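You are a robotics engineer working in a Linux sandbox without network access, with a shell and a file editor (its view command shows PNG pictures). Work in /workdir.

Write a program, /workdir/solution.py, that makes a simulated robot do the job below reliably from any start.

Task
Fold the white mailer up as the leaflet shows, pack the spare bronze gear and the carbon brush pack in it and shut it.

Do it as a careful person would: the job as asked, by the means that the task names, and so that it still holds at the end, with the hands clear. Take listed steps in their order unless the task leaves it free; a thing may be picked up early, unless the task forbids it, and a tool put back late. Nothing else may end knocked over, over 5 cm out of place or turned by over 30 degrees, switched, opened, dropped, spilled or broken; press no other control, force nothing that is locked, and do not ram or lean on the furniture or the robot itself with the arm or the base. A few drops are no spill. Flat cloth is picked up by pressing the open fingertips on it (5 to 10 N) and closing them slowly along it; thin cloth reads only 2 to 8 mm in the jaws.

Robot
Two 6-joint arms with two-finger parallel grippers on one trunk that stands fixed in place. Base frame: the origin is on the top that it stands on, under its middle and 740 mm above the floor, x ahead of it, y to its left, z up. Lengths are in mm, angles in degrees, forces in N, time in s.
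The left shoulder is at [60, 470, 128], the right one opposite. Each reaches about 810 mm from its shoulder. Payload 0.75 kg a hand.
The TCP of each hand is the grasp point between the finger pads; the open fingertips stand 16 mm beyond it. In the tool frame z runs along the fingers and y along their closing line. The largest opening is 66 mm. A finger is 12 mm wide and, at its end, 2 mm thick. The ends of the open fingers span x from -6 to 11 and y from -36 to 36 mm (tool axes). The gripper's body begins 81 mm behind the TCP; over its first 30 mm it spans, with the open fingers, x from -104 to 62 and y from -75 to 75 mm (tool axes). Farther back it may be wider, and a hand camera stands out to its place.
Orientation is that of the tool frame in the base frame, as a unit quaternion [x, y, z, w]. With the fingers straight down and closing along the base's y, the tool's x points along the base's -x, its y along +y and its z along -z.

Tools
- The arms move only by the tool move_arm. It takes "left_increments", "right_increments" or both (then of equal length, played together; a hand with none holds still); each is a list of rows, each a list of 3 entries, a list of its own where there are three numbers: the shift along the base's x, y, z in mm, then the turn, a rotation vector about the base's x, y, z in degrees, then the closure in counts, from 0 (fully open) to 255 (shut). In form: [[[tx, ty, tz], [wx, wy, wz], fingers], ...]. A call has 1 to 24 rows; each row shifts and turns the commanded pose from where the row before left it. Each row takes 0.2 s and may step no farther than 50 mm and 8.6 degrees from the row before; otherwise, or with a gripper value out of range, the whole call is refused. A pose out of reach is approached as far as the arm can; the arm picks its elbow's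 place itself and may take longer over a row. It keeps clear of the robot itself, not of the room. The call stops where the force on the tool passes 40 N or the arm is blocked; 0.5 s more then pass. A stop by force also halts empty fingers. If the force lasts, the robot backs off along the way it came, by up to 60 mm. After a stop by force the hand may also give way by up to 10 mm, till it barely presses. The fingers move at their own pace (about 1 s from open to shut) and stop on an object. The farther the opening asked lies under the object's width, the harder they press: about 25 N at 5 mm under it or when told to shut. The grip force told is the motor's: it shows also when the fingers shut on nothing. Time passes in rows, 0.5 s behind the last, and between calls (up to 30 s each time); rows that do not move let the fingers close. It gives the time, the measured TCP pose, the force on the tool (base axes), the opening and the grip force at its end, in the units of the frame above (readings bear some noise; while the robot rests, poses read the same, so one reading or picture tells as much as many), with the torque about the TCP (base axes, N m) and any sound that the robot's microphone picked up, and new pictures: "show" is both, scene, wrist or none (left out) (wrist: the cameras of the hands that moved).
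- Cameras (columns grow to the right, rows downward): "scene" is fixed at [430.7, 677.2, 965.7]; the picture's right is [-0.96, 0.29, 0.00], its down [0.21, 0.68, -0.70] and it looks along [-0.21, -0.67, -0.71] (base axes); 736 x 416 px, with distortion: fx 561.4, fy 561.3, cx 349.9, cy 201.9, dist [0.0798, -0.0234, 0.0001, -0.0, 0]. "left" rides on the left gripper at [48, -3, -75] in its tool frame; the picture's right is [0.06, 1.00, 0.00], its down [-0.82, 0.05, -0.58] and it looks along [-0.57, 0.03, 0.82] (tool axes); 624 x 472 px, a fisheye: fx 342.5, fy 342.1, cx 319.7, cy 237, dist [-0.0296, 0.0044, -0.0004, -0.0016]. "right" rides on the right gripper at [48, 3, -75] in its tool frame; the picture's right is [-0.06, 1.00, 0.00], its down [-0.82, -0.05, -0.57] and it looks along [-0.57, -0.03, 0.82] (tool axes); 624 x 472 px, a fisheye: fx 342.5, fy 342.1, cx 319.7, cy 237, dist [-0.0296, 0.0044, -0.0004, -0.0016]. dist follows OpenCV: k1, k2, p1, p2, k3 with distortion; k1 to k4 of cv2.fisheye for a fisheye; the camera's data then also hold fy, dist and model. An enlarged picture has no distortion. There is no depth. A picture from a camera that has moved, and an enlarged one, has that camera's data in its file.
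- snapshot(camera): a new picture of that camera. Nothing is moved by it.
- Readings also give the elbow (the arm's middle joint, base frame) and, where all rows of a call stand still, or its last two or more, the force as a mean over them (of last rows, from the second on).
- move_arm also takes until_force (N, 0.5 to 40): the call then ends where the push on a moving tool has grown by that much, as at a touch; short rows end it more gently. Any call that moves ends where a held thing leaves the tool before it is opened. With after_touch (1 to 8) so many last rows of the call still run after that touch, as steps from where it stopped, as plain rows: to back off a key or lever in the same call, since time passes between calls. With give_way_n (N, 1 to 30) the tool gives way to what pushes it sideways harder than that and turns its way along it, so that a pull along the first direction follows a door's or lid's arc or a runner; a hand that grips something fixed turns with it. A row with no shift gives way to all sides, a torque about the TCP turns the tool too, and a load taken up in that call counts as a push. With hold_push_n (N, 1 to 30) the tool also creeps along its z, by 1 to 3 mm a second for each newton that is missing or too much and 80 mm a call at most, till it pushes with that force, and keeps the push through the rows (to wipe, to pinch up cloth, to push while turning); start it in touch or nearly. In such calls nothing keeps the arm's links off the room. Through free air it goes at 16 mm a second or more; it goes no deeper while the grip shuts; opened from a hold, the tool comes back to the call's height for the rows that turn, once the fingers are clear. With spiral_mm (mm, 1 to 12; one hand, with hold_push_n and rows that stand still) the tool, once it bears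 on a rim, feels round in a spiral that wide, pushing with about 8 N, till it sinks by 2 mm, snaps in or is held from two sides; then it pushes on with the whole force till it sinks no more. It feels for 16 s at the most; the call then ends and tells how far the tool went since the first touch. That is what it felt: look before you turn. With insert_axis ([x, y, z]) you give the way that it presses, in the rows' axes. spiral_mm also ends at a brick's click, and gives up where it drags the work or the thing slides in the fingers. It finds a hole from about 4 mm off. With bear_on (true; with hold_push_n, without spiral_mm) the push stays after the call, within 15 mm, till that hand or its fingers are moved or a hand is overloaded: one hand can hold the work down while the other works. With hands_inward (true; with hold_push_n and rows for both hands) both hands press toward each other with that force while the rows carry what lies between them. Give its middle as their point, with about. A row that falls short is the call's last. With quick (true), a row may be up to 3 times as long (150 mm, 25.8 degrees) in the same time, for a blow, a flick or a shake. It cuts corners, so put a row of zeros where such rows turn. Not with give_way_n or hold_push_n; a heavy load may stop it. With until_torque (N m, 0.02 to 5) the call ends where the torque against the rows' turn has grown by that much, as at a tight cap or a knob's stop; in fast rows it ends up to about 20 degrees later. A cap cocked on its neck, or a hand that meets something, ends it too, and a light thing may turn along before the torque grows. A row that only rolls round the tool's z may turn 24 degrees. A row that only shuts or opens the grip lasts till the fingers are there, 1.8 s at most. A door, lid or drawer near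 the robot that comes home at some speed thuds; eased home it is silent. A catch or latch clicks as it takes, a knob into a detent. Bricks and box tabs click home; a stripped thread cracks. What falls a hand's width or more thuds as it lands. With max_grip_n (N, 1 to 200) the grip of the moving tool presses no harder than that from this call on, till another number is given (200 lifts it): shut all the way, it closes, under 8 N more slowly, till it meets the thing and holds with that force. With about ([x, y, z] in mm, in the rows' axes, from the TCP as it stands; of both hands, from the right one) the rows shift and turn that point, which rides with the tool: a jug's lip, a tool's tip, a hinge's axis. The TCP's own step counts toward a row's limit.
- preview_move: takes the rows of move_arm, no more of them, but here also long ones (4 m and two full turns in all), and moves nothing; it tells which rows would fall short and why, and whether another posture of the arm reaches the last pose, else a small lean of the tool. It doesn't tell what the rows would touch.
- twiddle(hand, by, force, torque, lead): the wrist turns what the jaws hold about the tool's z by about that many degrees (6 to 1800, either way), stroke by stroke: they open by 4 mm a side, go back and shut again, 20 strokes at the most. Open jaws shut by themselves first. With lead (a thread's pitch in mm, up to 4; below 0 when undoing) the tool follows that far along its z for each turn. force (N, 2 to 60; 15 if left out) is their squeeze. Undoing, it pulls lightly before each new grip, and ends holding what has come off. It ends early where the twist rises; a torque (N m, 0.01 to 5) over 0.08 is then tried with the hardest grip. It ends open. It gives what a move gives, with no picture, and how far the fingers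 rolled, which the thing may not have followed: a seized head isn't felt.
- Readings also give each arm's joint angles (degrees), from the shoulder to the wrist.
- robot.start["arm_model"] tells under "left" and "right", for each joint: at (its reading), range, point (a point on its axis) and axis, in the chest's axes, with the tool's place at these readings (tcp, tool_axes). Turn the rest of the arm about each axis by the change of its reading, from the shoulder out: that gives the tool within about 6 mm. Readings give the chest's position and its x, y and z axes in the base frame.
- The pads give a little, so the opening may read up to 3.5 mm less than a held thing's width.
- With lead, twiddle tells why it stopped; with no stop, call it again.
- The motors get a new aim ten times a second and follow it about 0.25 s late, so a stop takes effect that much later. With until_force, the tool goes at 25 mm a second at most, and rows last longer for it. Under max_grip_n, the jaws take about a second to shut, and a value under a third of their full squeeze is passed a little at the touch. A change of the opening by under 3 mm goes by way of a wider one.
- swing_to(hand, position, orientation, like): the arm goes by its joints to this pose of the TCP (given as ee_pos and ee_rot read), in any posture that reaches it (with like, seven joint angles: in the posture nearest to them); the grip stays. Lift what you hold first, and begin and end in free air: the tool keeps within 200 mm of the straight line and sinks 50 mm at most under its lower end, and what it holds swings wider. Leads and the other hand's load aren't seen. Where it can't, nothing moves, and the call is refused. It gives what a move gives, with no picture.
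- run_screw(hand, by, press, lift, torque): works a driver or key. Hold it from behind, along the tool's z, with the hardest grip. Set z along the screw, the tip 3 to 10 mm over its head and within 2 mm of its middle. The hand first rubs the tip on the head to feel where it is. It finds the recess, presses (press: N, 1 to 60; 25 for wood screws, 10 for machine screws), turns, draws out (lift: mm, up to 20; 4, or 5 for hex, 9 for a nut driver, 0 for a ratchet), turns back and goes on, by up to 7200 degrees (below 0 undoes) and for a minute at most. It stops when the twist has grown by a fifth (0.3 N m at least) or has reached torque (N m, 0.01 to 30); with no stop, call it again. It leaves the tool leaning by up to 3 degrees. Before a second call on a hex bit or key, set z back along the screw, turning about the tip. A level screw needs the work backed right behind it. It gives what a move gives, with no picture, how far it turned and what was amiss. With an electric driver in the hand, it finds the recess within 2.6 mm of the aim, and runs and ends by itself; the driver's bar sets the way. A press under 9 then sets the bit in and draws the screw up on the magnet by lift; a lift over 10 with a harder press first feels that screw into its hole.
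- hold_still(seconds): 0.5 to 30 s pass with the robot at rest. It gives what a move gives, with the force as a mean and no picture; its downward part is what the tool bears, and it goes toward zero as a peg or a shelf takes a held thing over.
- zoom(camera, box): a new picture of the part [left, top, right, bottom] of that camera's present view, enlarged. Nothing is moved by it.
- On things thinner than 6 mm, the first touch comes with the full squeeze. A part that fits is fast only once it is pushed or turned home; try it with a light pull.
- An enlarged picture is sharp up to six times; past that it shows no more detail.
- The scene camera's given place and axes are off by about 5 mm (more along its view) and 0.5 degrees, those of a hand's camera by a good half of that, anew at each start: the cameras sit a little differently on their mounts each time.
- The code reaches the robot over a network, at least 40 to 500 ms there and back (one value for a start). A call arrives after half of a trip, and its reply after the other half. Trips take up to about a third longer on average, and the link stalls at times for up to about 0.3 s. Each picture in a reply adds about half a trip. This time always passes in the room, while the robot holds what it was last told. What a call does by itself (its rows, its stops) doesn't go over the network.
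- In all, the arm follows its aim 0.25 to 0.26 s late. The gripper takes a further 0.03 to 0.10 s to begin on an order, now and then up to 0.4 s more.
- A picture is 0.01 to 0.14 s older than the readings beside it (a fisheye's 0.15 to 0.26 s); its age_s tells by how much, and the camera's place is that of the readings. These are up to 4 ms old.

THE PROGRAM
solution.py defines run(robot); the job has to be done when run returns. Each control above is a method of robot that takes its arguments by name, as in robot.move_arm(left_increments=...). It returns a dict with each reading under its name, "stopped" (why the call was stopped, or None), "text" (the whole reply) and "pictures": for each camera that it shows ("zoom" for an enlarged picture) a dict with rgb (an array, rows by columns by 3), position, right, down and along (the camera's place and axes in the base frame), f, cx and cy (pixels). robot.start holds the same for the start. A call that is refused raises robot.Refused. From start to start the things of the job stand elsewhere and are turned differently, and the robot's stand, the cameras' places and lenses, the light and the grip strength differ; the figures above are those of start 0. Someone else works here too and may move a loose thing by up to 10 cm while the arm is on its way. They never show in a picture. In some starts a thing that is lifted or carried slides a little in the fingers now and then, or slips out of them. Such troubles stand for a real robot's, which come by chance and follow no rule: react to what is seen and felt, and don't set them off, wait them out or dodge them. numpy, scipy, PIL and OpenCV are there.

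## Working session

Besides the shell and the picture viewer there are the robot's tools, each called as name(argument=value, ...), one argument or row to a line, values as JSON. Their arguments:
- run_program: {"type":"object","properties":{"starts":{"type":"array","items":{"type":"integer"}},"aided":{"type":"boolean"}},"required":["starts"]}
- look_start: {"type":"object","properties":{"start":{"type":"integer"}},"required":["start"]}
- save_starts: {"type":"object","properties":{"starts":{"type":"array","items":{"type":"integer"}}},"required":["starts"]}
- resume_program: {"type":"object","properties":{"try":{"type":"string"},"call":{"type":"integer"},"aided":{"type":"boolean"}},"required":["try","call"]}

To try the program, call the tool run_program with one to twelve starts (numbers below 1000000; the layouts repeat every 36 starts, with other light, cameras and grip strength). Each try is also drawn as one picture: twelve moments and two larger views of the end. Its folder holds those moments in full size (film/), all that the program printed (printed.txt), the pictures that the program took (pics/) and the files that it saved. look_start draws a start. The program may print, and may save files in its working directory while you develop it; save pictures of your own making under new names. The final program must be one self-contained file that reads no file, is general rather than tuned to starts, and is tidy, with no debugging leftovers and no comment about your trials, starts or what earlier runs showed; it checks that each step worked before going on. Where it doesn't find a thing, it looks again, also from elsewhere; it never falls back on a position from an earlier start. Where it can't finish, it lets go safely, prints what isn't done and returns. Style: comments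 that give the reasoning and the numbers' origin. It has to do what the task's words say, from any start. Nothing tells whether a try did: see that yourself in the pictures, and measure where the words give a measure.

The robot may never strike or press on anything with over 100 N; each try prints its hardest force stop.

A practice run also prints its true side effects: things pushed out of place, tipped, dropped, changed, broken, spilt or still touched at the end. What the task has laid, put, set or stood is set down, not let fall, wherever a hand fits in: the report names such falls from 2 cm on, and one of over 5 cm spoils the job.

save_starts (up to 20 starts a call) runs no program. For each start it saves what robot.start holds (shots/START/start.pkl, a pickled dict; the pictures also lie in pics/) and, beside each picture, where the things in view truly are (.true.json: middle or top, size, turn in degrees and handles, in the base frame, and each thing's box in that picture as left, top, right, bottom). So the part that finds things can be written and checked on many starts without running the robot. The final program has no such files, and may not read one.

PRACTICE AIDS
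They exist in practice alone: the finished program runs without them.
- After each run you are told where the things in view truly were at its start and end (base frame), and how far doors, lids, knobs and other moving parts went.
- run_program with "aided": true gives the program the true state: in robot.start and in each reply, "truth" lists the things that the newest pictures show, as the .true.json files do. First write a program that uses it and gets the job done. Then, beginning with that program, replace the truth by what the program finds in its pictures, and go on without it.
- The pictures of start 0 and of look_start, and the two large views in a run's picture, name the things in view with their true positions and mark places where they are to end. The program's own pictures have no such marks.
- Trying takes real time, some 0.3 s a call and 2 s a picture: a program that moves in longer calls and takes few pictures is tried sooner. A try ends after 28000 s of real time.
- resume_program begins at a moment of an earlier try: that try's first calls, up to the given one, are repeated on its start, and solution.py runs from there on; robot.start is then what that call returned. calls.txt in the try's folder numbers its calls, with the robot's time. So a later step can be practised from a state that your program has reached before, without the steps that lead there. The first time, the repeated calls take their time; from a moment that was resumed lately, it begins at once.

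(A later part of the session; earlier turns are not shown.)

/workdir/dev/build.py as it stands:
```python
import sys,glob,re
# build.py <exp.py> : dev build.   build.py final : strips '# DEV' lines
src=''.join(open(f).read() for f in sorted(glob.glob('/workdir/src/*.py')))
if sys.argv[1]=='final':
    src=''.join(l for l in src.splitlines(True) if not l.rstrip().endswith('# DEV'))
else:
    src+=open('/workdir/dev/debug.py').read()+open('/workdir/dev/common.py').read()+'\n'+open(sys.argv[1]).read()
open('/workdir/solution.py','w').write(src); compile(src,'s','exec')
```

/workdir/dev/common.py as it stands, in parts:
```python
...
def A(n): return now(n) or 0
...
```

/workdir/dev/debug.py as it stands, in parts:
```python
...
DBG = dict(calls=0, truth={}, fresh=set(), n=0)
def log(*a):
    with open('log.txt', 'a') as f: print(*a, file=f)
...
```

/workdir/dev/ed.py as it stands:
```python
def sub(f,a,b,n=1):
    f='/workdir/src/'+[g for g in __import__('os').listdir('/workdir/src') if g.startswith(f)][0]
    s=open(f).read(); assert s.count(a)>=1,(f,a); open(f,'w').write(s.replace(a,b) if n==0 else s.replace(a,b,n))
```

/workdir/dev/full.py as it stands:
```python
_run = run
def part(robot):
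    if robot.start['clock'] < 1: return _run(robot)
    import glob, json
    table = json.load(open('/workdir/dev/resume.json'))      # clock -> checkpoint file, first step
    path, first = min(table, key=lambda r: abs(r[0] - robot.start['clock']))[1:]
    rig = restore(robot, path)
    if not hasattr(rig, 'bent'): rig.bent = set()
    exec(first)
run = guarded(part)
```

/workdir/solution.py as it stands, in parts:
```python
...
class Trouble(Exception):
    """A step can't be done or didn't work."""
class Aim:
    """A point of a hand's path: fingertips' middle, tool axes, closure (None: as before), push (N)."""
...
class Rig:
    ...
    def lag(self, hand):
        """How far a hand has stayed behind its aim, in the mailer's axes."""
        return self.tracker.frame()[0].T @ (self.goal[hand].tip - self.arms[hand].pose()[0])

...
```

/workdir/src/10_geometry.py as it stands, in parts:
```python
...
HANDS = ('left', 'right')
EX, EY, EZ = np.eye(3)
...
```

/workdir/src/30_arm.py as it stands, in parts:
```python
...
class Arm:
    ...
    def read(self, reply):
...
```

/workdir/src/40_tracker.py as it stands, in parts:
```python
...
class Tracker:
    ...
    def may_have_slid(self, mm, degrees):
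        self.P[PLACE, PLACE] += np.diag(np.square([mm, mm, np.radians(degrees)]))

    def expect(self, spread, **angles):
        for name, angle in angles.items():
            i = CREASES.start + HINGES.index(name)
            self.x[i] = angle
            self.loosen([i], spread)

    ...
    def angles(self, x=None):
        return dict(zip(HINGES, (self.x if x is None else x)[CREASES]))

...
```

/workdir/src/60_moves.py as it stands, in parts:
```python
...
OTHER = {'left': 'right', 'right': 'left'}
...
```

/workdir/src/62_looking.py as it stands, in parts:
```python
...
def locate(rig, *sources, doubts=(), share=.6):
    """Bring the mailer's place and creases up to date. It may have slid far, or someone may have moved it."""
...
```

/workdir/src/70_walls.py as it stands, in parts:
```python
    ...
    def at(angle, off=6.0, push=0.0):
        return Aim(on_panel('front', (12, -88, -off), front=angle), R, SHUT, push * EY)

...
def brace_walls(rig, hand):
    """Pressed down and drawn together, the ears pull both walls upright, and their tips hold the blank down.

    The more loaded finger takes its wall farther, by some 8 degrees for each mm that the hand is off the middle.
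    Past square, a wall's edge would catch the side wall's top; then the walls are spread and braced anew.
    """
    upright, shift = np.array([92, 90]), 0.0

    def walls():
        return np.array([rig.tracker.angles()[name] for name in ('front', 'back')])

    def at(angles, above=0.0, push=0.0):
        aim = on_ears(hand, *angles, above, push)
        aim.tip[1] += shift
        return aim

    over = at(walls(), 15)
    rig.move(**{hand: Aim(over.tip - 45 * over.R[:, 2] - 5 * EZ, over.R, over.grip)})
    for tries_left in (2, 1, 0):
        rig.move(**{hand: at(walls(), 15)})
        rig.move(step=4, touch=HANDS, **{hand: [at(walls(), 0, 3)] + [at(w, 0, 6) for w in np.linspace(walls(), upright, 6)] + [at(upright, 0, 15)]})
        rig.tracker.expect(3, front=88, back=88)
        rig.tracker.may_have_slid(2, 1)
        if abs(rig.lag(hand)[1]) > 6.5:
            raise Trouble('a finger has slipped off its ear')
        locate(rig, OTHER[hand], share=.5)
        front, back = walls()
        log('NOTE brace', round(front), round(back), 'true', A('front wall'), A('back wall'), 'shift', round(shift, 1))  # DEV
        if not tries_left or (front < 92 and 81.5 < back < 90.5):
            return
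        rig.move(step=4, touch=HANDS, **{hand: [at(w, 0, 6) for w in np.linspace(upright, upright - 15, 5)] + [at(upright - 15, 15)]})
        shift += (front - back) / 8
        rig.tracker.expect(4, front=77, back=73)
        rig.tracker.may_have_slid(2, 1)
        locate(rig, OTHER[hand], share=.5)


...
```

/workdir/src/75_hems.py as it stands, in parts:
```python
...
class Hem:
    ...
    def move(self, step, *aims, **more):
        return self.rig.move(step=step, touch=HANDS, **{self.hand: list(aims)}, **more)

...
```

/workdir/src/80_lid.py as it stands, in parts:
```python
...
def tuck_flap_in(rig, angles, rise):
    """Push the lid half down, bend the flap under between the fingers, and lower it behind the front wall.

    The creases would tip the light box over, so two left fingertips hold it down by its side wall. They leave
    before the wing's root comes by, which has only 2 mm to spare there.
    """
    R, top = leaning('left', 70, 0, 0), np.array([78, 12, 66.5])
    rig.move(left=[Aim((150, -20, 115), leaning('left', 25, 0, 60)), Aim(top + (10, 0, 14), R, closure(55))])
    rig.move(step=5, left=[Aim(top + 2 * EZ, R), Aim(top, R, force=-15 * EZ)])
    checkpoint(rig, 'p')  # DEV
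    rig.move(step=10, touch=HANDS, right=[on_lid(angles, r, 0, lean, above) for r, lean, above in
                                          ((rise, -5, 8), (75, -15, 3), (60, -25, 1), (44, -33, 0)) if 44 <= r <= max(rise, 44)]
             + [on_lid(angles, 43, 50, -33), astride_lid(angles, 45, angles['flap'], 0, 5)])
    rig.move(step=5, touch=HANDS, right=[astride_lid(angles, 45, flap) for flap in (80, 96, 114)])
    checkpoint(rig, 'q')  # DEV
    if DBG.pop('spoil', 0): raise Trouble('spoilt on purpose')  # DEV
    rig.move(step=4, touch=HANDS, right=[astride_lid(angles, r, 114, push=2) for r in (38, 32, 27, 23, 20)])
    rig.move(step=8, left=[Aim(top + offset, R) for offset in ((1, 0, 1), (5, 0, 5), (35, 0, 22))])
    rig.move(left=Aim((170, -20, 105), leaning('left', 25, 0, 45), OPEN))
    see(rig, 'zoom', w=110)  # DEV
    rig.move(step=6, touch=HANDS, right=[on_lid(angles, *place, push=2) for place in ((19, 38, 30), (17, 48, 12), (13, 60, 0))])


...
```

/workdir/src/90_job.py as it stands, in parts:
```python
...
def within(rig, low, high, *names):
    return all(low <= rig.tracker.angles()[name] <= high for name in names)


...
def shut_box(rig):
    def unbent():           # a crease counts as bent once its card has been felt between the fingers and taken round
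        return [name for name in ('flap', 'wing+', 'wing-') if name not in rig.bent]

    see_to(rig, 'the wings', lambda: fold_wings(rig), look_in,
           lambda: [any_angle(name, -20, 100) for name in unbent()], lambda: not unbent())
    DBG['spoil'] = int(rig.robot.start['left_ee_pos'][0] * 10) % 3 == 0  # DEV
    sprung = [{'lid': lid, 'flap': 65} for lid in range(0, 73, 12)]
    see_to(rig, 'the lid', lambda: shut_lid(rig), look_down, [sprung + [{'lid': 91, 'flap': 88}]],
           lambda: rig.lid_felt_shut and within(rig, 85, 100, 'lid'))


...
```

```bash
cd /workdir; grep -H "NOTE brace" runs/08[6-9]_start*/log.txt runs/09*_start*/log.txt | sed 's/runs\///; s/\/log.txt:NOTE brace//; s/_start/:/' | awk '{printf "%s %s/%s t %s/%s s%s | ", $1,$2,$3,$5,$6,$8; if (NR%3==0) print ""}'; echo; sed -n 272,372p runs/091_start356/log.txt | grep -v "doubt\|see zoom" | cut -c1-200 | grep " L\[5\| L\[6\|checkpoint" | head -20
```

```text
087:306 85/89 t 83.7/89.5 s0.0 | 087:307 82/91 t 81.2/91.4 s0.0 | 087:307 88/83 t 89.6/80.1 s-2.5 | 
087:309 89/84 t 89.7/82.4 s0.0 | 087:310 84/91 t 84.0/90.5 s0.0 | 087:310 89/83 t 89.4/80.5 s-1.9 | 
087:311 88/90 t 88.2/88.7 s0.0 | 087:312 88/89 t 88.5/88.3 s0.0 | 087:315 90/83 t 90.8/79.9 s0.0 | 
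087:317 86/86 t 86.0/85.1 s0.0 | 087:319 86/92 t 85.6/91.9 s0.0 | 087:319 90/81 t 91.4/80.4 s-1.6 | 
087:319 85/88 t 84.9/87.3 s0.3 | 087:321 87/90 t 86.5/89.6 s0.0 | 087:323 84/91 t 83.7/90.0 s0.0 | 
087:323 88/86 t 88.7/83.4 s-1.8 | 087:332 86/90 t 86.3/89.0 s0.0 | 091:338 84/91 t 84.3/91.1 s0.0 | 
091:338 86/91 t 86.0/91.5 s-0.9 | 091:338 88/83 t 88.8/80.1 s-1.5 | 091:343 86/91 t 85.1/90.8 s0.0 | 
091:343 86/91 t 85.8/91.8 s-0.6 | 091:343 87/89 t 86.9/89.2 s-1.2 | 091:349 87/89 t 87.1/88.4 s0.0 | 
091:355 83/91 t 82.5/91.0 s0.0 | 091:355 87/84 t 87.2/83.1 s-1.0 | 091:356 86/91 t 85.4/89.3 s0.0 | 
091:356 90/82 t 91.2/77.3 s-0.7 | 091:356 90/88 t 93.0/78.2 s0.0 | 091:356 90/86 t 93.0/78.4 s0.0 | 
091:356 89/87 t 93.0/76.0 s0.0 | 091:358 87/89 t 87.7/87.3 s0.0 | 091:359 88/90 t 87.4/88.5 s0.0 | 
091:360 86/92 t 86.3/90.2 s0.0 | 091:360 89/84 t 89.6/82.6 s-0.8 | 091:361 90/81 t 90.6/78.7 s0.0 | 
091:361 88/81 t 89.6/78.2 s1.2 | 091:361 85/89 t 84.7/87.9 s0.0 | 091:363 88/84 t 88.0/81.9 s0.0 | 
091:366 90/86 t 89.8/84.7 s0.0 | 091:367 86/91 t 85.5/89.4 s0.0 | 091:367 89/85 t 89.9/83.2 s-0.6 | 

#253 509s/1000 L[58.  14.7 42.3] e[-0.7 -0.1  0.4] F[-2 -4 -7] w14.8 | M(228,12,1) y92 t0 fe+=88 t-=79 be-=89 i-=14
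== checkpoint right_side_wall call 265 527s M(228,22) y93 back=78 front=73 be-=88 fe-=89 i-=3 o-=49 t-=65 be+=65 fe+=89
#268 549s/1067 L[57.2  5.1 67.4] e[ 0.1 -0.8 -0.2] F[6 4 3] w38.0 | 
#269 552s/1072 L[57.6 15.6 42. ] e[ 0.4  6.2 -3.4] F[-1  1 27] w13.6 | M(228,22,1) y93 t0 front=93 fe+=87
#277 565s/1097 L[59.  14.4 42. ] e[-0.2 -0.2  0.4] F[-2 -3 -8] w14.8 | M(229,22,1) y94 t0 fe+=88 t-=78 be-=89 i-=16
== checkpoint right_side_wall call 289 583s M(228,32) y95 back=78 front=76 be-=88 fe-=89 i-=3 o-=50 t-=65 be+=64 fe+=89
#302 622s/1182 L[57.1  7.9 66.1] e[-0.   0.4 -1. ] F[7 5 3] w35.0 | 
#303 626s/1186 L[58.6 15.1 41.3] e[ 1.5  5.7 -4.1] F[-2 -1 25] w13.2 | M(223,6,1) y91 t0 front=93 fe+=87
#311 638s/1210 L[58.8 14.  41.5] e[-0.7 -0.3  0.4] F[ 1 -1 -5] w14.4 | M(224,7,1) y91 t0 o-=88 fe+=90 t-=77 be-=95 i-=16
== checkpoint right_side_wall call 323 657s M(225,11) y90 back=75 front=75 be-=88 fe-=89 i-=3 o-=50 t-=65 be+=63 fe+=89
#326 676s/1265 L[57.3  8.9 68.8] e[0.2 0.1 0.6] F[7 5 3] w40.0 | 
#327 680s/1269 L[57.3 16.4 41.6] e[ 0.2  7.1 -3.7] F[ 1  5 28] w14.4 | M(225,11,1) y90 t0 front=93
#328 681s/1271 L[57.2 16.6 41.9] e[-0.1  0.1  0.2] F[1 1 2] w15.2 | M(226,11,1) y90 t0
```

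```bash
cd /workdir; cat src/50_rig.py; ls runs/091_start356/ runs/091_start356/pics | head -40
```

```text
# ---------------------------------------------------------------- moving
OPEN, SHUT = 0, 255


class Trouble(Exception):
    """A step can't be done or didn't work."""


class Aim:
    """A point of a hand's path: fingertips' middle, tool axes, closure (None: as before), push (N)."""

    def __init__(self, tip, R, grip=None, force=(0, 0, 0)):
        self.tip, self.R, self.grip, self.force = np.array(tip, float), R, grip, np.array(force, float)

    def moved(self, M, origin):
        return Aim(origin + M @ self.tip, M @ self.R, self.grip, M @ self.force)

    def toward(self, other, t):
        return Aim(self.tip + t * (other.tip - self.tip), exp_rot(t * log_rot(other.R @ self.R.T)) @ self.R,
                   other.grip, self.force + t * (other.force - self.force))


class Rig:
    """Moves the hands along paths given in the mailer's frame, and takes pictures into the tracker."""
    carrying = settled = lid_felt_shut = False
    clicks = 0
    edge = None                             # the x at which the table ends

    def __init__(self, robot):
        self.robot, self.reply = robot, robot.start
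        self.arms = {hand: Arm(robot.start, hand) for hand in HANDS}
        self.tracker = Tracker(self.arms)
        self.places = {}                    # where the loose parts were last seen: name -> x, y, yaw
        self.bent = set()                   # those of the lid's creases that have been bent
        self.goal = {hand: Aim(*arm.pose(), OPEN) for hand, arm in self.arms.items()}     # base frame

    def call(self, tool, **arguments):
        self.reply = getattr(self.robot, tool)(**arguments)
        self.settled = tool != 'move_arm'
        self.clicks += sum('click' in line for line in self.reply['text'].split('\n') if line.startswith('heard'))
        if 'left_ee_pos' in self.reply:
            for arm in self.arms.values():
                arm.read(self.reply)
        debug_call(self, tool)  # DEV
        return self.reply

    def local(self, hand):
        """Where a hand truly is, in the mailer's frame."""
        (M, origin), (tip, R) = self.tracker.frame(), self.arms[hand].pose()
        return M.T @ (tip - origin), M.T @ R

    def lag(self, hand):
        """How far a hand has stayed behind its aim, in the mailer's axes."""
        return self.tracker.frame()[0].T @ (self.goal[hand].tip - self.arms[hand].pose()[0])

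    def move(self, step=30.0, touch=(), frame=None, options=None, **paths):
        """left, right: an Aim or a list of them, passed together. step is the longest shift of a row.

        touch names the hands that may end up pressing on something without having been told to push.
        """
        M, origin = frame or self.tracker.frame()
        paths = {hand: path if isinstance(path, list) else [path] for hand, path in paths.items()}
        plan, at = {hand: [] for hand in paths}, {hand: self.goal[hand] for hand in paths}
        count = max(map(len, paths.values()))
        for i in range(count):
            ends, rows = {}, 1.0
            for hand, path in paths.items():
                end = ends[hand] = path[min(i, len(path) - 1)].moved(M, origin)
                end.grip = at[hand].grip if end.grip is None else end.grip
                rows = max(rows, np.linalg.norm(end.tip - at[hand].tip) / step,
                           np.linalg.norm(end.force - at[hand].force) / 4,
                           np.degrees(np.linalg.norm(log_rot(end.R @ at[hand].R.T))) / min(7.0, 0.7 * step))
            rows = int(np.ceil(rows - 1e-6))
            shares = list(np.arange(1, rows + 1) / rows)
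            if i == count - 1 and step > 12 and rows > 1:
                shares[-1:] = [1 - 0.3 / rows, 1.0]                 # ease out, or the joints overshoot
            for hand in paths:
                plan[hand] += [at[hand].toward(ends[hand], t) for t in shares]
            at = ends
        for hand, steps in plan.items():
            arm = self.arms[hand]
            q = arm.aim
            for i, aim in enumerate(steps):
                q = arm.solve(aim.tip, aim.R, q)
                if q is None:
                    raise Trouble(f'the {hand} hand cannot reach {np.round(aim.tip)}')
                steps[i] = (q + arm.give(q, aim.force), aim.grip)
        self.play(plan, at, touch, options)

    def play(self, plan, ends, touch=(), options=None):
        """Send joint paths as rows. A stop on the way is Trouble: it also takes the load off a holding hand."""
        first, stops, count = 0, 0, len(next(iter(plan.values())))
        while first < count:
            rows = {hand + '_increments': [self.arms[hand].row(*s) for s in steps[first:first + 24]]
                    for hand, steps in plan.items()}
            reply = self.call('move_arm', **rows, **(options or {}))
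            why = reply['stopped'] or ''
            if 'held thing' in why and not self.carrying:
                # Card that gives way between the jaws looks like a lost load to the robot: go on from that row.
                first += int(re.search(r'stopped in row (\d+)', reply['text']).group(1))
                for hand, arm in self.arms.items():
                    plan.setdefault(hand, [(arm.aim, arm.grip)] * count)
                    arm.restart(hanging=not self.goal[hand].force.any())
                stops += 1
                first = min(first, count - 1) if stops < 4 else first
            elif why or any('out of reach' in key for key in reply):
                for hand, arm in self.arms.items():     # a stop sets the commands to where the hands are
                    if hand in plan or why:
                        arm.restart(hanging='force' not in why)
                        self.goal[hand] = Aim(*arm.pose(), arm.grip)
                debug_move(self, plan)  # DEV
                raise Trouble(why or 'a pose was out of reach')
            else:
                first += 24
        for hand in ends:
            self.goal[hand] = ends[hand]
            if hand not in touch and not ends[hand].force.any():
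                self.arms[hand].trim(0.6)
        debug_move(self, plan)  # DEV

    def allows(self, hand, aims):
        """Whether the robot would take a hand through these aims (base frame): it keeps clear of its own body."""
        arm, rows = self.arms[hand], []
        p0, R0 = arm.command
        for aim in aims:
            q = arm.posture(aim.tip, aim.R, 1)
            if q is None:
                return False
            p, R = arm.forward(q)[:2]
            rows.append([(p - p0).tolist(), np.degrees(log_rot(R @ R0.T)).tolist(), OPEN])
            p0, R0 = p, R
        DBG['calls'] += 1  # DEV
        return not any('fall short' in key for key in self.robot.preview_move(**{hand + '_increments': rows}))

    def grip(self, hand, closure, newton=200, rows=1):
        """Move the jaws alone; returns the opening."""
        self.arms[hand].grip = self.goal[hand].grip = closure
        self.call('move_arm', max_grip_n=newton, **{hand + '_increments': [[[0] * 3, [0] * 3, closure]] * rows})
        debug_move(self, [hand])  # DEV
        return self.arms[hand].width

    def ease(self, hand):
        """Stop pressing without moving: the command goes to where the joints stand."""
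        arm = self.arms[hand]
        arm.aim, arm.side = arm.q.copy(), np.zeros(6)
        self.goal[hand] = Aim(*arm.pose(), arm.grip)
        self.call('move_arm', **{hand + '_increments': [arm.row(arm.q, arm.grip)]})
        debug_move(self, [hand])  # DEV

    def picture(self, source):
        if not self.settled:
            self.call('hold_still', seconds=0.7)        # right after a move, pictures lag behind the readings
        cam = Camera(self.call('snapshot', camera=source)['pictures'][source])
        if source != 'scene':
            cam.q = self.arms[source].q.copy()
        debug_picture(self, cam, source)  # DEV
        return cam
runs/091_start356/:
calls.txt
ck_B.pkl
ck_F.pkl
ck_back_wall.pkl
ck_bu.pkl
ck_bv.pkl
ck_bw.pkl
ck_front_wall.pkl
ck_gr.pkl
ck_hr.pkl
ck_left_ears.pkl
ck_making_room.pkl
ck_right_ears.pkl
ck_right_side_wall.pkl
film
film.png
log.txt
m003_scene.jpg
m006_left.jpg
m007_right.jpg
m010_left.jpg
m011_right.jpg
m014_left.jpg
m015_right.jpg
m018_left.jpg
m019_right.jpg
m022_left.jpg
m023_right.jpg
m049_left.jpg
m049_right.jpg
m059_left.jpg
m059_right.jpg
m065_right.jpg
m076_left.jpg
m076_right.jpg
m085_left.jpg
m085_right.jpg
m091_right.jpg
m099_right.jpg
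```

```bash
cd /workdir; cat > /tmp/e.py <<'EOF'
exec(open('/workdir/dev/ed.py').read())
sub('70', '''    over = at(walls(), 15)
    rig.move(**{hand: Aim(over.tip - 45 * over.R[:, 2] - 5 * EZ, over.R, over.grip)})
    for tries_left in (2, 1, 0):
        rig.move(**{hand: at(walls(), 15)})
        rig.move(step=4, touch=HANDS, **{hand: [at(walls(), 0, 3)] + [at(w, 0, 6) for w in np.linspace(walls(), upright, 6)] + [at(upright, 0, 15)]})
        rig.tracker.expect(3, front=88, back=88)
        rig.tracker.may_have_slid(2, 1)
        if abs(rig.lag(hand)[1]) > 6.5:
            raise Trouble('a finger has slipped off its ear')
        locate(rig, OTHER[hand], share=.5)
        front, back = walls()
        log('NOTE brace', round(front), round(back), 'true', A('front wall'), A('back wall'), 'shift', round(shift, 1))  # DEV
        if not tries_left or (front < 92 and 81.5 < back < 90.5):
            return
        rig.move(step=4, touch=HANDS, **{hand: [at(w, 0, 6) for w in np.linspace(upright, upright - 15, 5)] + [at(upright - 15, 15)]})
        shift += (front - back) / 8
        rig.tracker.expect(4, front=77, back=73)
        rig.tracker.may_have_slid(2, 1)
        locate(rig, OTHER[hand], share=.5)
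''', '''    def bring_to(front, back, aims):
        rig.move(step=4, touch=HANDS, **{hand: aims})
        if abs(rig.lag(hand)[1]) > 6.5:
            raise Trouble('a finger has slipped off its ear')
        rig.tracker.expect(3.5, front=front, back=back)
        rig.tracker.may_have_slid(2, 1)
        locate(rig, OTHER[hand], share=.5)
        log('NOTE brace', np.round(walls(), 1), 'true', A('front wall'), A('back wall'), 'shift', round(shift, 1), 'lag', rig.lag(hand)[1].round(1))  # DEV
        return walls()

    over = at(walls(), 15)
    rig.move(**{hand: Aim(over.tip - 45 * over.R[:, 2] - 5 * EZ, over.R, over.grip)})
    for tries_left in (3, 2, 1, 0):
        rig.move(**{hand: at(walls(), 15)})
        front, back = bring_to(88, 88, [at(walls(), 0, 3)] + [at(w, 0, 6) for w in np.linspace(walls(), upright, 6)] + [at(upright, 0, 15)])
        if back > 90.3 and front > 83:
            front, back = bring_to(front - 2, back - 2, [at(upright - 2.5, 0, 15)])
        if not tries_left or (81.5 < front < 92 and max(81.5, front - 7) < back < 90.5):
            return
        bring_to(76, 74, [at(w, 0, 6) for w in np.linspace(upright, upright - 15, 5)] + [at(upright - 15, 15)])
        shift += (front - back) / 10
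''')
sub('70', '''    The more loaded finger takes its wall farther, by some 8 degrees for each mm that the hand is off the middle.
    Past square, a wall's edge would catch the side wall's top; then the walls are spread and braced anew.
''', '''    The more loaded finger takes its wall farther, by some 10 degrees for each mm that the hand is off the middle.
    Past square, a wall's edge would catch the inner wall; under 80 degrees, its ear's corner would prop up the top.
    So the walls are let out a little, or spread and braced anew, until both stand between these angles.
''')
sub('90', '''    DBG['spoil'] = int(rig.robot.start['left_ee_pos'][0] * 10) % 3 == 0  # DEV
    sprung = [{'lid': lid, 'flap': 65} for lid in range(0, 73, 12)]''', '''    sprung = [{'lid': lid, 'flap': 65} for lid in range(0, 61, 12)]''')
sub('90', "within(rig, 85, 100, 'lid')", "within(rig, 78, 100, 'lid')")
sub('80', """    if DBG.pop('spoil', 0): raise Trouble('spoilt on purpose')  # DEV
""", "")
EOF
python3 /tmp/e.py; grep -h "doubt lid" runs/091_start*/log.txt | grep -v "\-20" | tail -20; for s in 355 363; do echo == $s; grep -n -B4 -A3 "NOTE \(making\|the gear\|the spare\)" runs/091_start$s/log.txt | cut -c1-210; done; cat src/65_items.py
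```

```text
   doubt lid flap [91, 0, 12, 24, 36, 48, 60, 72, 91] [   0 -143 -106  -64  -86 -132  -89  -16   -4]
   doubt lid flap [-2, 0, 12, 24, 36, 48, 60, 72, 91] [ -94 -218    0  -42  -46  -62 -156  -94 -132]
   doubt lid flap [91, 0, 12, 24, 36, 48, 60, 72, 91] [ -52 -146 -166 -144 -119 -164  -25    0  -56]
   doubt lid flap [91, 0, 12, 24, 36, 48, 60, 72, 91] [  -2 -160  -92 -102  -71  -43    0  -11   -6]
   doubt lid flap [91, 0, 12, 24, 36, 48, 60, 72, 91] [ -68 -220 -112 -136 -132  -94    0   -4  -72]
   doubt lid flap [91, 0, 12, 24, 36, 48, 60, 72, 91] [  -6 -152 -127  -87 -109 -142 -116    0  -11]
   doubt lid flap [91, 0, 12, 24, 36, 48, 60, 72, 91] [ -55 -160 -134 -120 -122 -134   -4    0  -59]
   doubt lid flap [91, 0, 12, 24, 36, 48, 60, 72, 91] [ -22 -108  -66  -76  -75  -94  -60    0  -30]
   doubt lid flap [-1, 0, 12, 24, 36, 48, 60, 72, 91] [-153 -217  -11   -8   -6    0 -129 -135 -167]
   doubt lid flap [91, 0, 12, 24, 36, 48, 60, 72, 91] [  -2 -192  -96  -68  -72  -58  -27    0   -6]
== 355
37-#41 60s/158 R[-367.2    9.7    4.6] e[-0.4  0.7 -1.4] F[4 3 3] w47.0 | 
38-#42 61s/162 R[-368.2    8.1   31. ] e[-1.3 -0.8 -1. ] F[ -1  -1 -10] w47.0 | 
39-   ! stopped in row 11 (right hand): the held thing left the tool; the commanded pose is now the measured one
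40-#44 64s/167 R[-326.7 -154.    31.7] e[0. 0. 0.] F[10 -1 -1] | 
41:NOTE making room stopped in row 11 (right hand): the held thing left the tool; the commanded pose is now the measured one
42-#45 65s/169 L[222.3  36.8 235. ] e[0.1 0.  0. ] F[0 1 0] | 
43-#46 66s/171 R[-327.1 -154.    31.6] e[-0.1  0.  -0. ] F[ 9 -1 -1] | 
44-#47 69s/175 L[222.4  37.  234.2] e[ 0.1  0.2 -0.8] F[ 0 -9  4] | 
== 363
320-   spot right brush pack [ 216.  -302.   128.8] 1.00 gear [ 253. -423.    0.] 1.00
321-#297 605s/1244 R[-429.1  -12.8   31. ] e[ 0.  -0.4 -1. ] F[-1 -1  7] | 
322-   ! stopped in row 4 (right hand): the force on the tool passed its limit at 46 N (the readings are from after the stop); the commanded pose is now the measured one
323-#298 607s/1246 R[-428.6  -13.4   17.9] e[0. 0. 0.] F[ 0 -1  5] | 
324:NOTE the gear stopped in row 4 (right hand): the force on the tool passed its limit at 46 N (the readings are from after the stop); the commanded pose is now the measured one
325-#299 608s/1248 L[214.1 -18.9  96.3] e[-1.  -0.7  1.1] F[ 1  3 -6] | 
326-#300 609s/1249 R[-428.7  -13.3   18.1] e[-0.   0.1  0.1] F[-1  1 -2] | 
327-#301 612s/1252 L[246.3 -20.3 172.4] e[-0.7 -1.9  3.4] F[-1  0 -6] | 


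# ---------------------------------------------------------------- the gear and the brush pack
# The hand's outermost points, from the fingertips' middle: cameras, rail, fingers, wrist (tool axes).
HAND_POINTS = np.array([(62, 0, -85), (-118, 0, -90), (-118, 0, -150), (0, 76, -87), (0, -76, -87), (0, 55, -45), (0, -55, -45),
                        (0, 38, -5), (0, -38, -5), (0, 0, -200)], float)
GRIP_HEIGHT, CARRY_HEIGHT = 6.0, 32.0       # of the fingertips; carried low, a part that slips has no way to fall
PARKING = ((250, -335), (165, -320), (255, -425), (60, -300), (-10, -300))      # beside the work, before the right arm


def gripping(across):
    """Tool axes for a thing on the table, closing along this direction. Leaning 12 degrees away from the small
    camera keeps that camera off the standing lid."""
    across = unit(across)
    return spin(across, 12) @ tool_axes(-EZ, across)


def mailer_points(tracker, x=None):
    M, origin = tracker.frame(x)
    return np.vstack([np.c_[CUT_EDGES[name][::3, :2], np.zeros(len(CUT_EDGES[name][::3]))] @ (M @ R).T + M @ t + origin
                      for name, (R, t) in panel_poses(tracker.angles(x)).items()])


def room(rig, part, tip, R):
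    """How far the open right hand stays from the mast, the leaflet, its own arm's foot, the mailer and the other part."""
    p = tip + HAND_POINTS @ R.T
    card = mailer_points(rig.tracker)
    gaps = [np.hypot(p[:, 0], p[:, 1]) - np.where(p[:, 2] < 70, 50, 30),
            np.maximum(p[:, 0] + 45 + .4 * p[:, 2], np.abs(p[:, 1]) - 260),
            np.linalg.norm((p - rig.arms['right'].points[0])[:, :2], axis=1) - 75,
            np.linalg.norm(p[:, None] - card[card[:, 2] > 10], axis=2).ravel()]
    gaps += [np.linalg.norm(p - flat(place, 8), axis=1) - 28 for name, place in rig.places.items() if name != part.name]
    return np.concatenate(gaps).min()


def heading(rig, aim):
    """The way the right hand's camera points, counted from the way to its shoulder; the wrist can't pass 175."""
    to_shoulder = rig.arms['right'].points[0] - aim.tip
    return np.angle((aim.R[:2, 0] @ [1, 1j]) / (to_shoulder[:2] @ [1, 1j]))


def route(rig, aim):
    """The upright right hand's way to an aim of the base frame, turning the way round that its wrist allows."""
    now, middle = rig.goal['right'], rig.goal['right'].toward(aim, .5)
    middle.R = turn(EZ, (heading(rig, now) + heading(rig, aim)) / 2 - heading(rig, middle)) @ middle.R
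    return [middle, aim]


def travel(rig, aim, step=30.0):
    rig.move(step, frame=BASE, right=route(rig, aim))


def best_grip(rig, part, tip, ways, height):
    """Of these closing directions, the tool axes with the most room and the least twist of the wrist.

    The hand comes at this height. Near its own shoulder the robot refuses some of them, or all (None).
    """
    def twist(R):
        return abs(np.degrees(heading(rig, Aim(tip, R))))

    grips = sorted((gripping(compass(way)) for way in ways), key=lambda R: twist(R) / 30 - min(room(rig, part, tip, R), 25))
    return next((R for R in grips if twist(R) < 158 and rig.allows('right', route(rig, Aim(flat(tip, height), R)) + [Aim(tip, R)])), None)


def seek(rig, part):
    """Look for a part from above, from more than one place: the fingers hide some of each view."""
    rig.places.pop(part.name, None)
    lift(rig, 235, 'right')
    for x, y in ((220, 265), (130, 220), (290, 330), (290, 120)):
        travel(rig, overlooking('right', x, y))
        note_parts(rig, rig.picture('right'), 'right')
        if part.name in rig.places:
            return
    note_parts(rig, rig.picture('scene'), 'scene')
    if part.name not in rig.places:
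        raise Trouble(f'the {part.name} is not to be seen')


def draw_out(rig, part, place):
    """Slide a part away from the right arm's foot. The hand gets nearer to that if its wrist leans away from it."""
    out = unit(flat(place) - flat(rig.arms['right'].points[0]))
    R = pointing(sind(32) * out + cosd(32) * EZ, -out)
    over, near, down = pressing(flat(place) + 5 * out, R, 3, height=part.height)
    way_in = route(rig, Aim(flat(place, 75) + 60 * out, R, SHUT)) + [over]
    if not rig.allows('right', way_in + [down]):
        raise Trouble(f'the {part.name} lies where the hand cannot take it')
    rig.move(frame=BASE, right=way_in)
    rig.move(frame=BASE, step=5, right=[near, down])
    rig.move(frame=BASE, step=8, right=Aim(down.tip + 70 * out, R, force=down.force + out))
    lift(rig, 75, 'right')
    rig.places[part.name] = place + 70 * out


def pick(rig, part):
    """Take a part up. It is looked at again from just above, as someone may have moved it meanwhile."""
    for _ in range(8):
        if part.name not in rig.places:
            seek(rig, part)
        place = rig.places.pop(part.name)
        tip, yaw, width = flat(place, GRIP_HEIGHT), np.degrees(place[2]), part.width
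        R = best_grip(rig, part, tip, (yaw + 90, yaw - 90) if part is PACK else range(0, 360, 20), 75)
        if part is PACK and (R is None or room(rig, part, tip, R) < 8):       # by its ends, if that leaves more room
            other = best_grip(rig, part, tip, (yaw, yaw + 180), 75)
            if other is not None and (R is None or room(rig, part, tip, R) < room(rig, part, tip, other)):
                R, width = other, 51
        if R is None:
            draw_out(rig, part, place)
            continue
        travel(rig, Aim(flat(place, 75), R, OPEN))
        note_parts(rig, rig.picture('right'), 'right')
        seen = rig.places.get(part.name)
        if seen is None or np.linalg.norm((seen - place)[:2]) > 15 or abs(np.sin(seen[2] - place[2])) > .3:
            continue
        R = turn(EZ, np.arctan(np.tan(seen[2] - place[2]))) @ R
        rig.move(frame=BASE, right=Aim(flat(seen, 32), R))
        del rig.places[part.name]
        rig.move(frame=BASE, step=8, right=Aim(flat(seen, GRIP_HEIGHT), R))
        if abs(rig.grip('right', SHUT) - width) < 6:
            rig.carrying = width
            rig.move(frame=BASE, step=12, right=Aim(flat(seen, CARRY_HEIGHT), R))
            return
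        rig.grip('right', OPEN)
        lift(rig, 75, 'right')
    raise Trouble(f'the {part.name} could not be picked up')


def holds(rig):
    return abs(rig.arms['right'].width - rig.carrying) < 8


def set_down(rig, part, height, opening):
    """Lower what the right hand carries until it stands on something at this height, and let go."""
    if not holds(rig):
        raise Trouble(f'the {part.name} has slipped out of the fingers')
    goal = rig.goal['right']
    rig.move(frame=BASE, step=15, right=Aim(flat(goal.tip, height + GRIP_HEIGHT + 10), goal.R))
    rig.move(frame=BASE, step=4, touch=HANDS, right=Aim(flat(goal.tip, height + GRIP_HEIGHT - 1), goal.R))
    rig.carrying = False
    rig.grip('right', closure(opening))


def park(rig, part, in_the_way=lambda place: False):
    """Set a carried part down on a free spot beside the work."""
    for spot in np.array(PARKING, float):
        if in_the_way(spot) or any(np.linalg.norm(other[:2] - spot) < 80 for other in rig.places.values()):
            continue
        R = best_grip(rig, part, flat(spot, GRIP_HEIGHT), range(0, 360, 20), CARRY_HEIGHT)
        if R is not None:
            travel(rig, Aim(flat(spot, CARRY_HEIGHT), R), 22)
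            yaw = (np.arctan2(R[1, 1], R[0, 1]) + np.pi / 2 * (rig.carrying < 44)) * (part is PACK)
            set_down(rig, part, 0, 66)
            rig.places[part.name] = np.array([*spot, yaw])
            lift(rig, 75, 'right')
            return
    raise Trouble(f'there is no free spot for the {part.name}')


def clear_away(rig, places):
    """Put the parts aside that lie where the blank will pass, on its way through these places (x, y, yaw)."""
    x, swept = rig.tracker.x.copy(), []
    for a, b in zip([x[PLACE].copy()] + places, places):
        for t in np.linspace(0, 1, 6):
            x[PLACE] = a + t * (np.array(b) - a)
            swept.append(mailer_points(rig.tracker, x)[:, :2])

    def in_the_way(place):          # 30 mm for the part, 40 for a slanting finger; the hand must later turn clear of the lid
        return np.linalg.norm(np.vstack(swept) - place[:2], axis=1).min() < 70 or place[1] > -260

    for part in PARTS:
        if part.name not in rig.places:
            seek(rig, part)
    for part in PARTS * 3:
        if part.name not in rig.places:
            seek(rig, part)
        if in_the_way(rig.places[part.name]):
            pick(rig, part)
            park(rig, part, in_the_way)


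def in_box(rig, part):
    if part.name not in rig.places:
        return False
    M, origin = rig.tracker.frame()
    return np.all(np.abs(M.T @ (flat(rig.places[part.name]) - origin)) < (70, 45, 1))


def pack(rig, part):
    """Set a part down in its half of the box."""
    R, beside = gripping(EX), (-235, -25)
    fetch_box(rig)
    rig.move(left=Aim((215, -20, 95), leaning('left', 25, 0, 45)), right=Aim(flat(beside, 100), R))
    pick(rig, part)
    if rig.carrying != part.width:          # held by its ends, it leaves no room for the fingers in the box
        park(rig, part)
        pick(rig, part)
    travel(rig, Aim(flat(beside, CARRY_HEIGHT), R).moved(*rig.tracker.frame()), 22)
    rig.move(step=22, right=[Aim(point, R) for point in ((-170, -25, 60), (-125, -25, 92), (-60, -25, 92), (part.berth, -2, 90))])
    set_down(rig, part, CARD, part.width + 9)
    lift(rig, 92, 'right')


def look_for_parts(rig, doubts=()):
    """See what lies in the box, from just above it."""
    rig.move(right=Aim((0, -25, 100), gripping(EX), OPEN))
    note_parts(rig, rig.picture('right'), 'right')
    rig.move(right=Aim((-150, -25, 100), gripping(EX)))
    rig.tracker.may_have_slid(2, 1)
    look_in(rig, doubts)
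```

```bash
cd /workdir; sed -i "s/for lid in range(0, 61, 12)\]/for lid in range(0, 73, 12)]/" src/90_job.py; python3 dev/build.py dev/full.py; Q=1 python3 dev/fake.py 13 | tail -8; cp -r src bak/src_092
```

```text
#298  r rail-flap -0
#299  r rail-flap -1
#300  r rail-flap -1
#301  r rail-flap -1
The mailer is folded, packed and shut.
time 619
NOTE brace [88. 88.] true 80 80 shift 0.0 lag 0.0
NOTE done
```

run_program(
  starts=[368,369,370,371,372,373,375,376,377,378,380,381],
  aided=true,
)

```text
start 368: the program ran to its end; ended at 652 s after 339 calls; force stops 2, the hardest at 40 N; side effects: none; picture: runs/092_start368/film.png
truly, at the start (base frame, mm): white mailer middle [148.0, -18.0, 2.0], turned 98.0 degrees; spare bronze gear middle [59.0, -282.0, 8.0], turned -42.0 degrees; white mailer inside top [145.0, -19.0, 3.0], turned 98.0 degrees; carbon brush pack middle [236.0, -334.0, 9.0], turned 26.0 degrees; white mailer front wall middle [225.0, -8.0, 2.0], turned to 0.0 degrees (shut 90.0, open 0.0); white mailer left front ear middle [238.0, -108.0, 2.0], turned to -0.0 degrees (shut 90.0, open 0.0); white mailer right front ear middle [210.0, 93.0, 2.0], turned to -0.0 degrees (shut 90.0, open 0.0); white mailer left outer wall middle [164.0, -130.0, 2.0], turned to -0.0 degrees (shut 90.0, open 0.0); white mailer right outer wall middle [133.0, 93.0, 2.0], turned to -0.0 degrees (shut 90.0, open 0.0); white mailer left wall top middle [168.0, -162.0, 2.0], turned to -0.0 degrees (shut 90.0, open 0.0); white mailer right wall top middle [129.0, 125.0, 2.0], turned to -0.0 degrees (shut 90.0, open 0.0); white mailer back wall middle [71.0, -29.0, 2.0], turned to -0.0 degrees (shut 90.0, open 0.0); white mailer left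 inner wall middle [173.0, -193.0, 2.0], turned to -0.0 degrees (shut 90.0, open 0.0); white mailer right inner wall middle [124.0, 157.0, 2.0], turned to -0.0 degrees (shut 90.0, open 0.0); white mailer left back ear middle [87.0, -129.0, 2.0], turned to 0.0 degrees (shut 90.0, open 0.0); white mailer right back ear middle [59.0, 72.0, 2.0], turned to 0.0 degrees (shut 90.0, open 0.0)
truly, at the end (base frame, mm): white mailer middle [242.0, 21.0, 2.0], turned 92.0 degrees; spare bronze gear middle [59.0, -282.0, 8.0], turned -42.0 degrees; white mailer inside top [238.0, 21.0, 3.0], turned 92.0 degrees; carbon brush pack middle [236.0, -334.0, 9.0], turned 26.0 degrees; white mailer left inner wall middle [247.0, -89.0, 80.0], turned to 2.1 degrees (shut 90.0, open 0.0); white mailer left wall top middle [247.0, -98.0, 49.0], turned to 54.8 degrees (shut 90.0, open 0.0); white mailer right inner wall middle [235.0, 197.0, 2.0], turned to 0.1 degrees (shut 90.0, open 0.0); white mailer right lid wing middle [137.0, 110.0, 93.0], turned to 0.2 degrees (shut 90.0, open 0.0); white mailer right front ear middle [274.0, 108.0, 33.0], turned to 76.3 degrees (shut 90.0, open 0.0); white mailer left lid wing middle [144.0, -76.0, 93.0], turned to -0.0 degrees (shut 90.0, open 0.0); white mailer left outer wall middle [246.0, -81.0, 24.0], turned to 50.0 degrees (shut 90.0, open 0.0); white mailer right wall top middle [236.0, 166.0, 2.0], turned to 0.6 degrees (shut 90.0, open 0.0); white mailer left front ear middle [280.0, -58.0, 33.0], turned to 88.2 degrees (shut 90.0, open 0.0); white mailer right back ear middle [192.0, 108.0, 35.0], turned to 65.3 degrees (shut 90.0, open 0.0); white mailer right outer wall middle [237.0, 134.0, 2.0], turned to 0.1 degrees (shut 90.0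, open 0.0); white mailer left back ear middle [201.0, -62.0, 36.0], turned to 86.0 degrees (shut 90.0, open 0.0)
truly, parts that move: white mailer front wall turns from 90 (shut) to 0 (open) degrees: 0 at the start, 0 to 146 on the way, 76 at the end; white mailer left front ear turns from 90 (shut) to 0 (open) degrees: -0 at the start, -22.9 to 172 on the way, 88.2 at the end; white mailer right front ear turns from 90 (shut) to 0 (open) degrees: -0 at the start, -23.1 to 172 on the way, 76.3 at the end; white mailer left outer wall turns from 90 (shut) to 0 (open) degrees: -0 at the start, -1.1 to 90.5 on the way, 50 at the end; white mailer right outer wall turns from 90 (shut) to 0 (open) degrees: -0 at the start, -0.6 to 4.1 on the way, 0.1 at the end; white mailer left wall top turns from 90 (shut) to 0 (open) degrees: -0 at the start, -0.2 to 108.2 on the way, 54.8 at the end; white mailer right wall top turns from 90 (shut) to 0 (open) degrees: -0 at the start, -0.4 to 0.8 on the way, 0.6 at the end; white mailer back wall turns from 90 (shut) to 0 (open) degrees: -0 at the start, -0 to 145 on the way, 60.1 at the end
the right side wall: stopped in row 2 (right hand): the force on the tool passed its limit at 40 N (the readings are from after the stop); the commanded pose is now the measured one
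the right side wall: a finger has slipped off its ear
the right side wall: a finger has slipped off its ear
the right side wall: a finger has slipped off its ear
the right side wall: stopped in row 2 (right hand): the force on the tool passed its limit at 40 N (the readings are from after the stop); the commanded pose is now the measured one
Stopped: the right side wall has not worked. Not done: roll the side walls over; pack the gear and the brush pack; shut the lid

start 369: the program ran to its end; ended at 631 s after 390 calls; force stops 0; side effects: none; picture: runs/092_start369/film.png
truly, at the start (base frame, mm): white mailer middle [265.0, 104.0, 2.0], turned 69.0 degrees; spare bronze gear middle [68.0, -198.0, 8.0], turned 114.0 degrees; white mailer inside top [261.0, 105.0, 3.0], turned 69.0 degrees; carbon brush pack middle [339.0, -214.0, 9.0], turned 145.0 degrees; white mailer front wall middle [338.0, 76.0, 2.0], turned to 0.0 degrees (shut 90.0, open 0.0); white mailer right front ear middle [373.0, 171.0, 2.0], turned to -0.0 degrees (shut 90.0, open 0.0); white mailer left front ear middle [301.0, -18.0, 2.0], turned to -0.0 degrees (shut 90.0, open 0.0); white mailer right outer wall middle [305.0, 209.0, 2.0], turned to -0.0 degrees (shut 90.0, open 0.0); white mailer left outer wall middle [225.0, -1.0, 2.0], turned to -0.0 degrees (shut 90.0, open 0.0); white mailer back wall middle [192.0, 132.0, 2.0], turned to -0.0 degrees (shut 90.0, open 0.0); white mailer right wall top middle [316.0, 239.0, 2.0], turned to -0.0 degrees (shut 90.0, open 0.0); white mailer left wall top middle [214.0, -32.0, 2.0], turned to -0.0 degrees (shut 90.0, open 0.0); white mailer right back ear middle [229.0, 226.0, 2.0], turned to 0.0 degrees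 (shut 90.0, open 0.0); white mailer left back ear middle [158.0, 36.0, 2.0], turned to 0.0 degrees (shut 90.0, open 0.0); white mailer right inner wall middle [328.0, 269.0, 2.0], turned to -0.0 degrees (shut 90.0, open 0.0); white mailer left inner wall middle [203.0, -61.0, 2.0], turned to -0.0 degrees (shut 90.0, open 0.0)
truly, at the end (base frame, mm): white mailer middle [224.0, 7.0, 2.0], turned 91.0 degrees; spare bronze gear middle [227.0, 31.0, 11.0], turned 24.0 degrees; white mailer inside top [220.0, 7.0, 3.0], turned 91.0 degrees; carbon brush pack middle [158.0, -323.0, 9.0], turned -130.0 degrees; white mailer right lid wing middle [165.0, 99.0, 107.0], turned to 0.2 degrees (shut 90.0, open 0.0); white mailer left lid wing middle [167.0, -87.0, 107.0], turned to -2.1 degrees (shut 90.0, open 0.0); white mailer right wall top middle [223.0, 87.0, 59.0], turned to 95.0 degrees (shut 90.0, open 0.0); white mailer left wall top middle [225.0, -73.0, 59.0], turned to 94.9 degrees (shut 90.0, open 0.0); white mailer right outer wall middle [223.0, 91.0, 31.0], turned to 89.5 degrees (shut 90.0, open 0.0); white mailer right front ear middle [253.0, 88.0, 31.0], turned to 89.4 degrees (shut 90.0, open 0.0); white mailer left outer wall middle [225.0, -76.0, 31.0], turned to 89.5 degrees (shut 90.0, open 0.0); white mailer left front ear middle [255.0, -73.0, 31.0], turned to 89.4 degrees (shut 90.0, open 0.0); white mailer right inner wall middle [223.0, 84.0, 31.0], turned to 84.2 degrees (shut 90.0, open 0.0); white mailer left inner wall middle [225.0, -69.0, 31.0], turned to 84.3 degrees (shut 90.0, open 0.0); white mailer right back ear middle [193.0, 87.0, 31.0], turned to 89.4 degrees (shut 90.0, open 0.0); white mailer left back ear middle [195.0,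 -73.0, 31.0], turned to 89.4 degrees (shut 90.0, open 0.0)
truly, parts that move: white mailer front wall turns from 90 (shut) to 0 (open) degrees: 0 at the start, 0 to 145 on the way, 85.1 at the end; white mailer right front ear turns from 90 (shut) to 0 (open) degrees: -0 at the start, -20.6 to 172 on the way, 89.4 at the end; white mailer left front ear turns from 90 (shut) to 0 (open) degrees: -0 at the start, -20.5 to 172 on the way, 89.4 at the end; white mailer right outer wall turns from 90 (shut) to 0 (open) degrees: -0 at the start, -0.6 to 90.5 on the way, 89.5 at the end; white mailer left outer wall turns from 90 (shut) to 0 (open) degrees: -0 at the start, -0.2 to 90.4 on the way, 89.5 at the end; white mailer back wall turns from 90 (shut) to 0 (open) degrees: -0 at the start, -0 to 145.3 on the way, 85.2 at the end; white mailer right wall top turns from 90 (shut) to 0 (open) degrees: -0 at the start, -0.4 to 117.9 on the way, 95 at the end; white mailer left wall top turns from 90 (shut) to 0 (open) degrees: -0 at the start, -0.2 to 113.1 on the way, 94.9 at the end
the gear: the gear is not to be seen
the gear: the gear is not to be seen
Stopped: the gear has not worked. Not done: pack the gear and the brush pack; shut the lid

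start 370: the program ran to its end; ended at 739 s after 455 calls; force stops 0; side effects: none; picture: runs/092_start370/film.png
truly, at the start (base frame, mm): white mailer middle [224.0, 83.0, 2.0], turned 127.0 degrees; spare bronze gear middle [228.0, -277.0, 8.0], turned -133.0 degrees; white mailer inside top [220.0, 81.0, 3.0], turned 127.0 degrees; carbon brush pack middle [33.0, -241.0, 9.0], turned 81.0 degrees; white mailer left front ear middle [346.0, 49.0, 2.0], turned to -0.0 degrees (shut 90.0, open 0.0); white mailer front wall middle [286.0, 130.0, 2.0], turned to 0.0 degrees (shut 90.0, open 0.0); white mailer left outer wall middle [291.0, -7.0, 2.0], turned to -0.0 degrees (shut 90.0, open 0.0); white mailer left wall top middle [311.0, -32.0, 2.0], turned to -0.0 degrees (shut 90.0, open 0.0); white mailer left inner wall middle [330.0, -57.0, 2.0], turned to -0.0 degrees (shut 90.0, open 0.0); white mailer left back ear middle [224.0, -44.0, 2.0], turned to 0.0 degrees (shut 90.0, open 0.0); white mailer back wall middle [161.0, 36.0, 2.0], turned to -0.0 degrees (shut 90.0, open 0.0); white mailer right front ear middle [224.0, 210.0, 2.0], turned to -0.0 degrees (shut 90.0, open 0.0); white mailer right outer wall middle [156.0, 173.0, 2.0], turned to -0.0 degrees (shut 90.0, open 0.0); white mailer left lid wing middle [157.0, -84.0, 2.0], turned to 0.0 degrees (shut 90.0, open 0.0); white mailer right wall top middle [136.0, 199.0, 2.0], turned to -0.0 degrees (shut 90.0, open 0.0); white mailer right back ear middle [102.0, 118.0, 2.0], turned to 0.0 degrees (shut 90.0, open 0.0)
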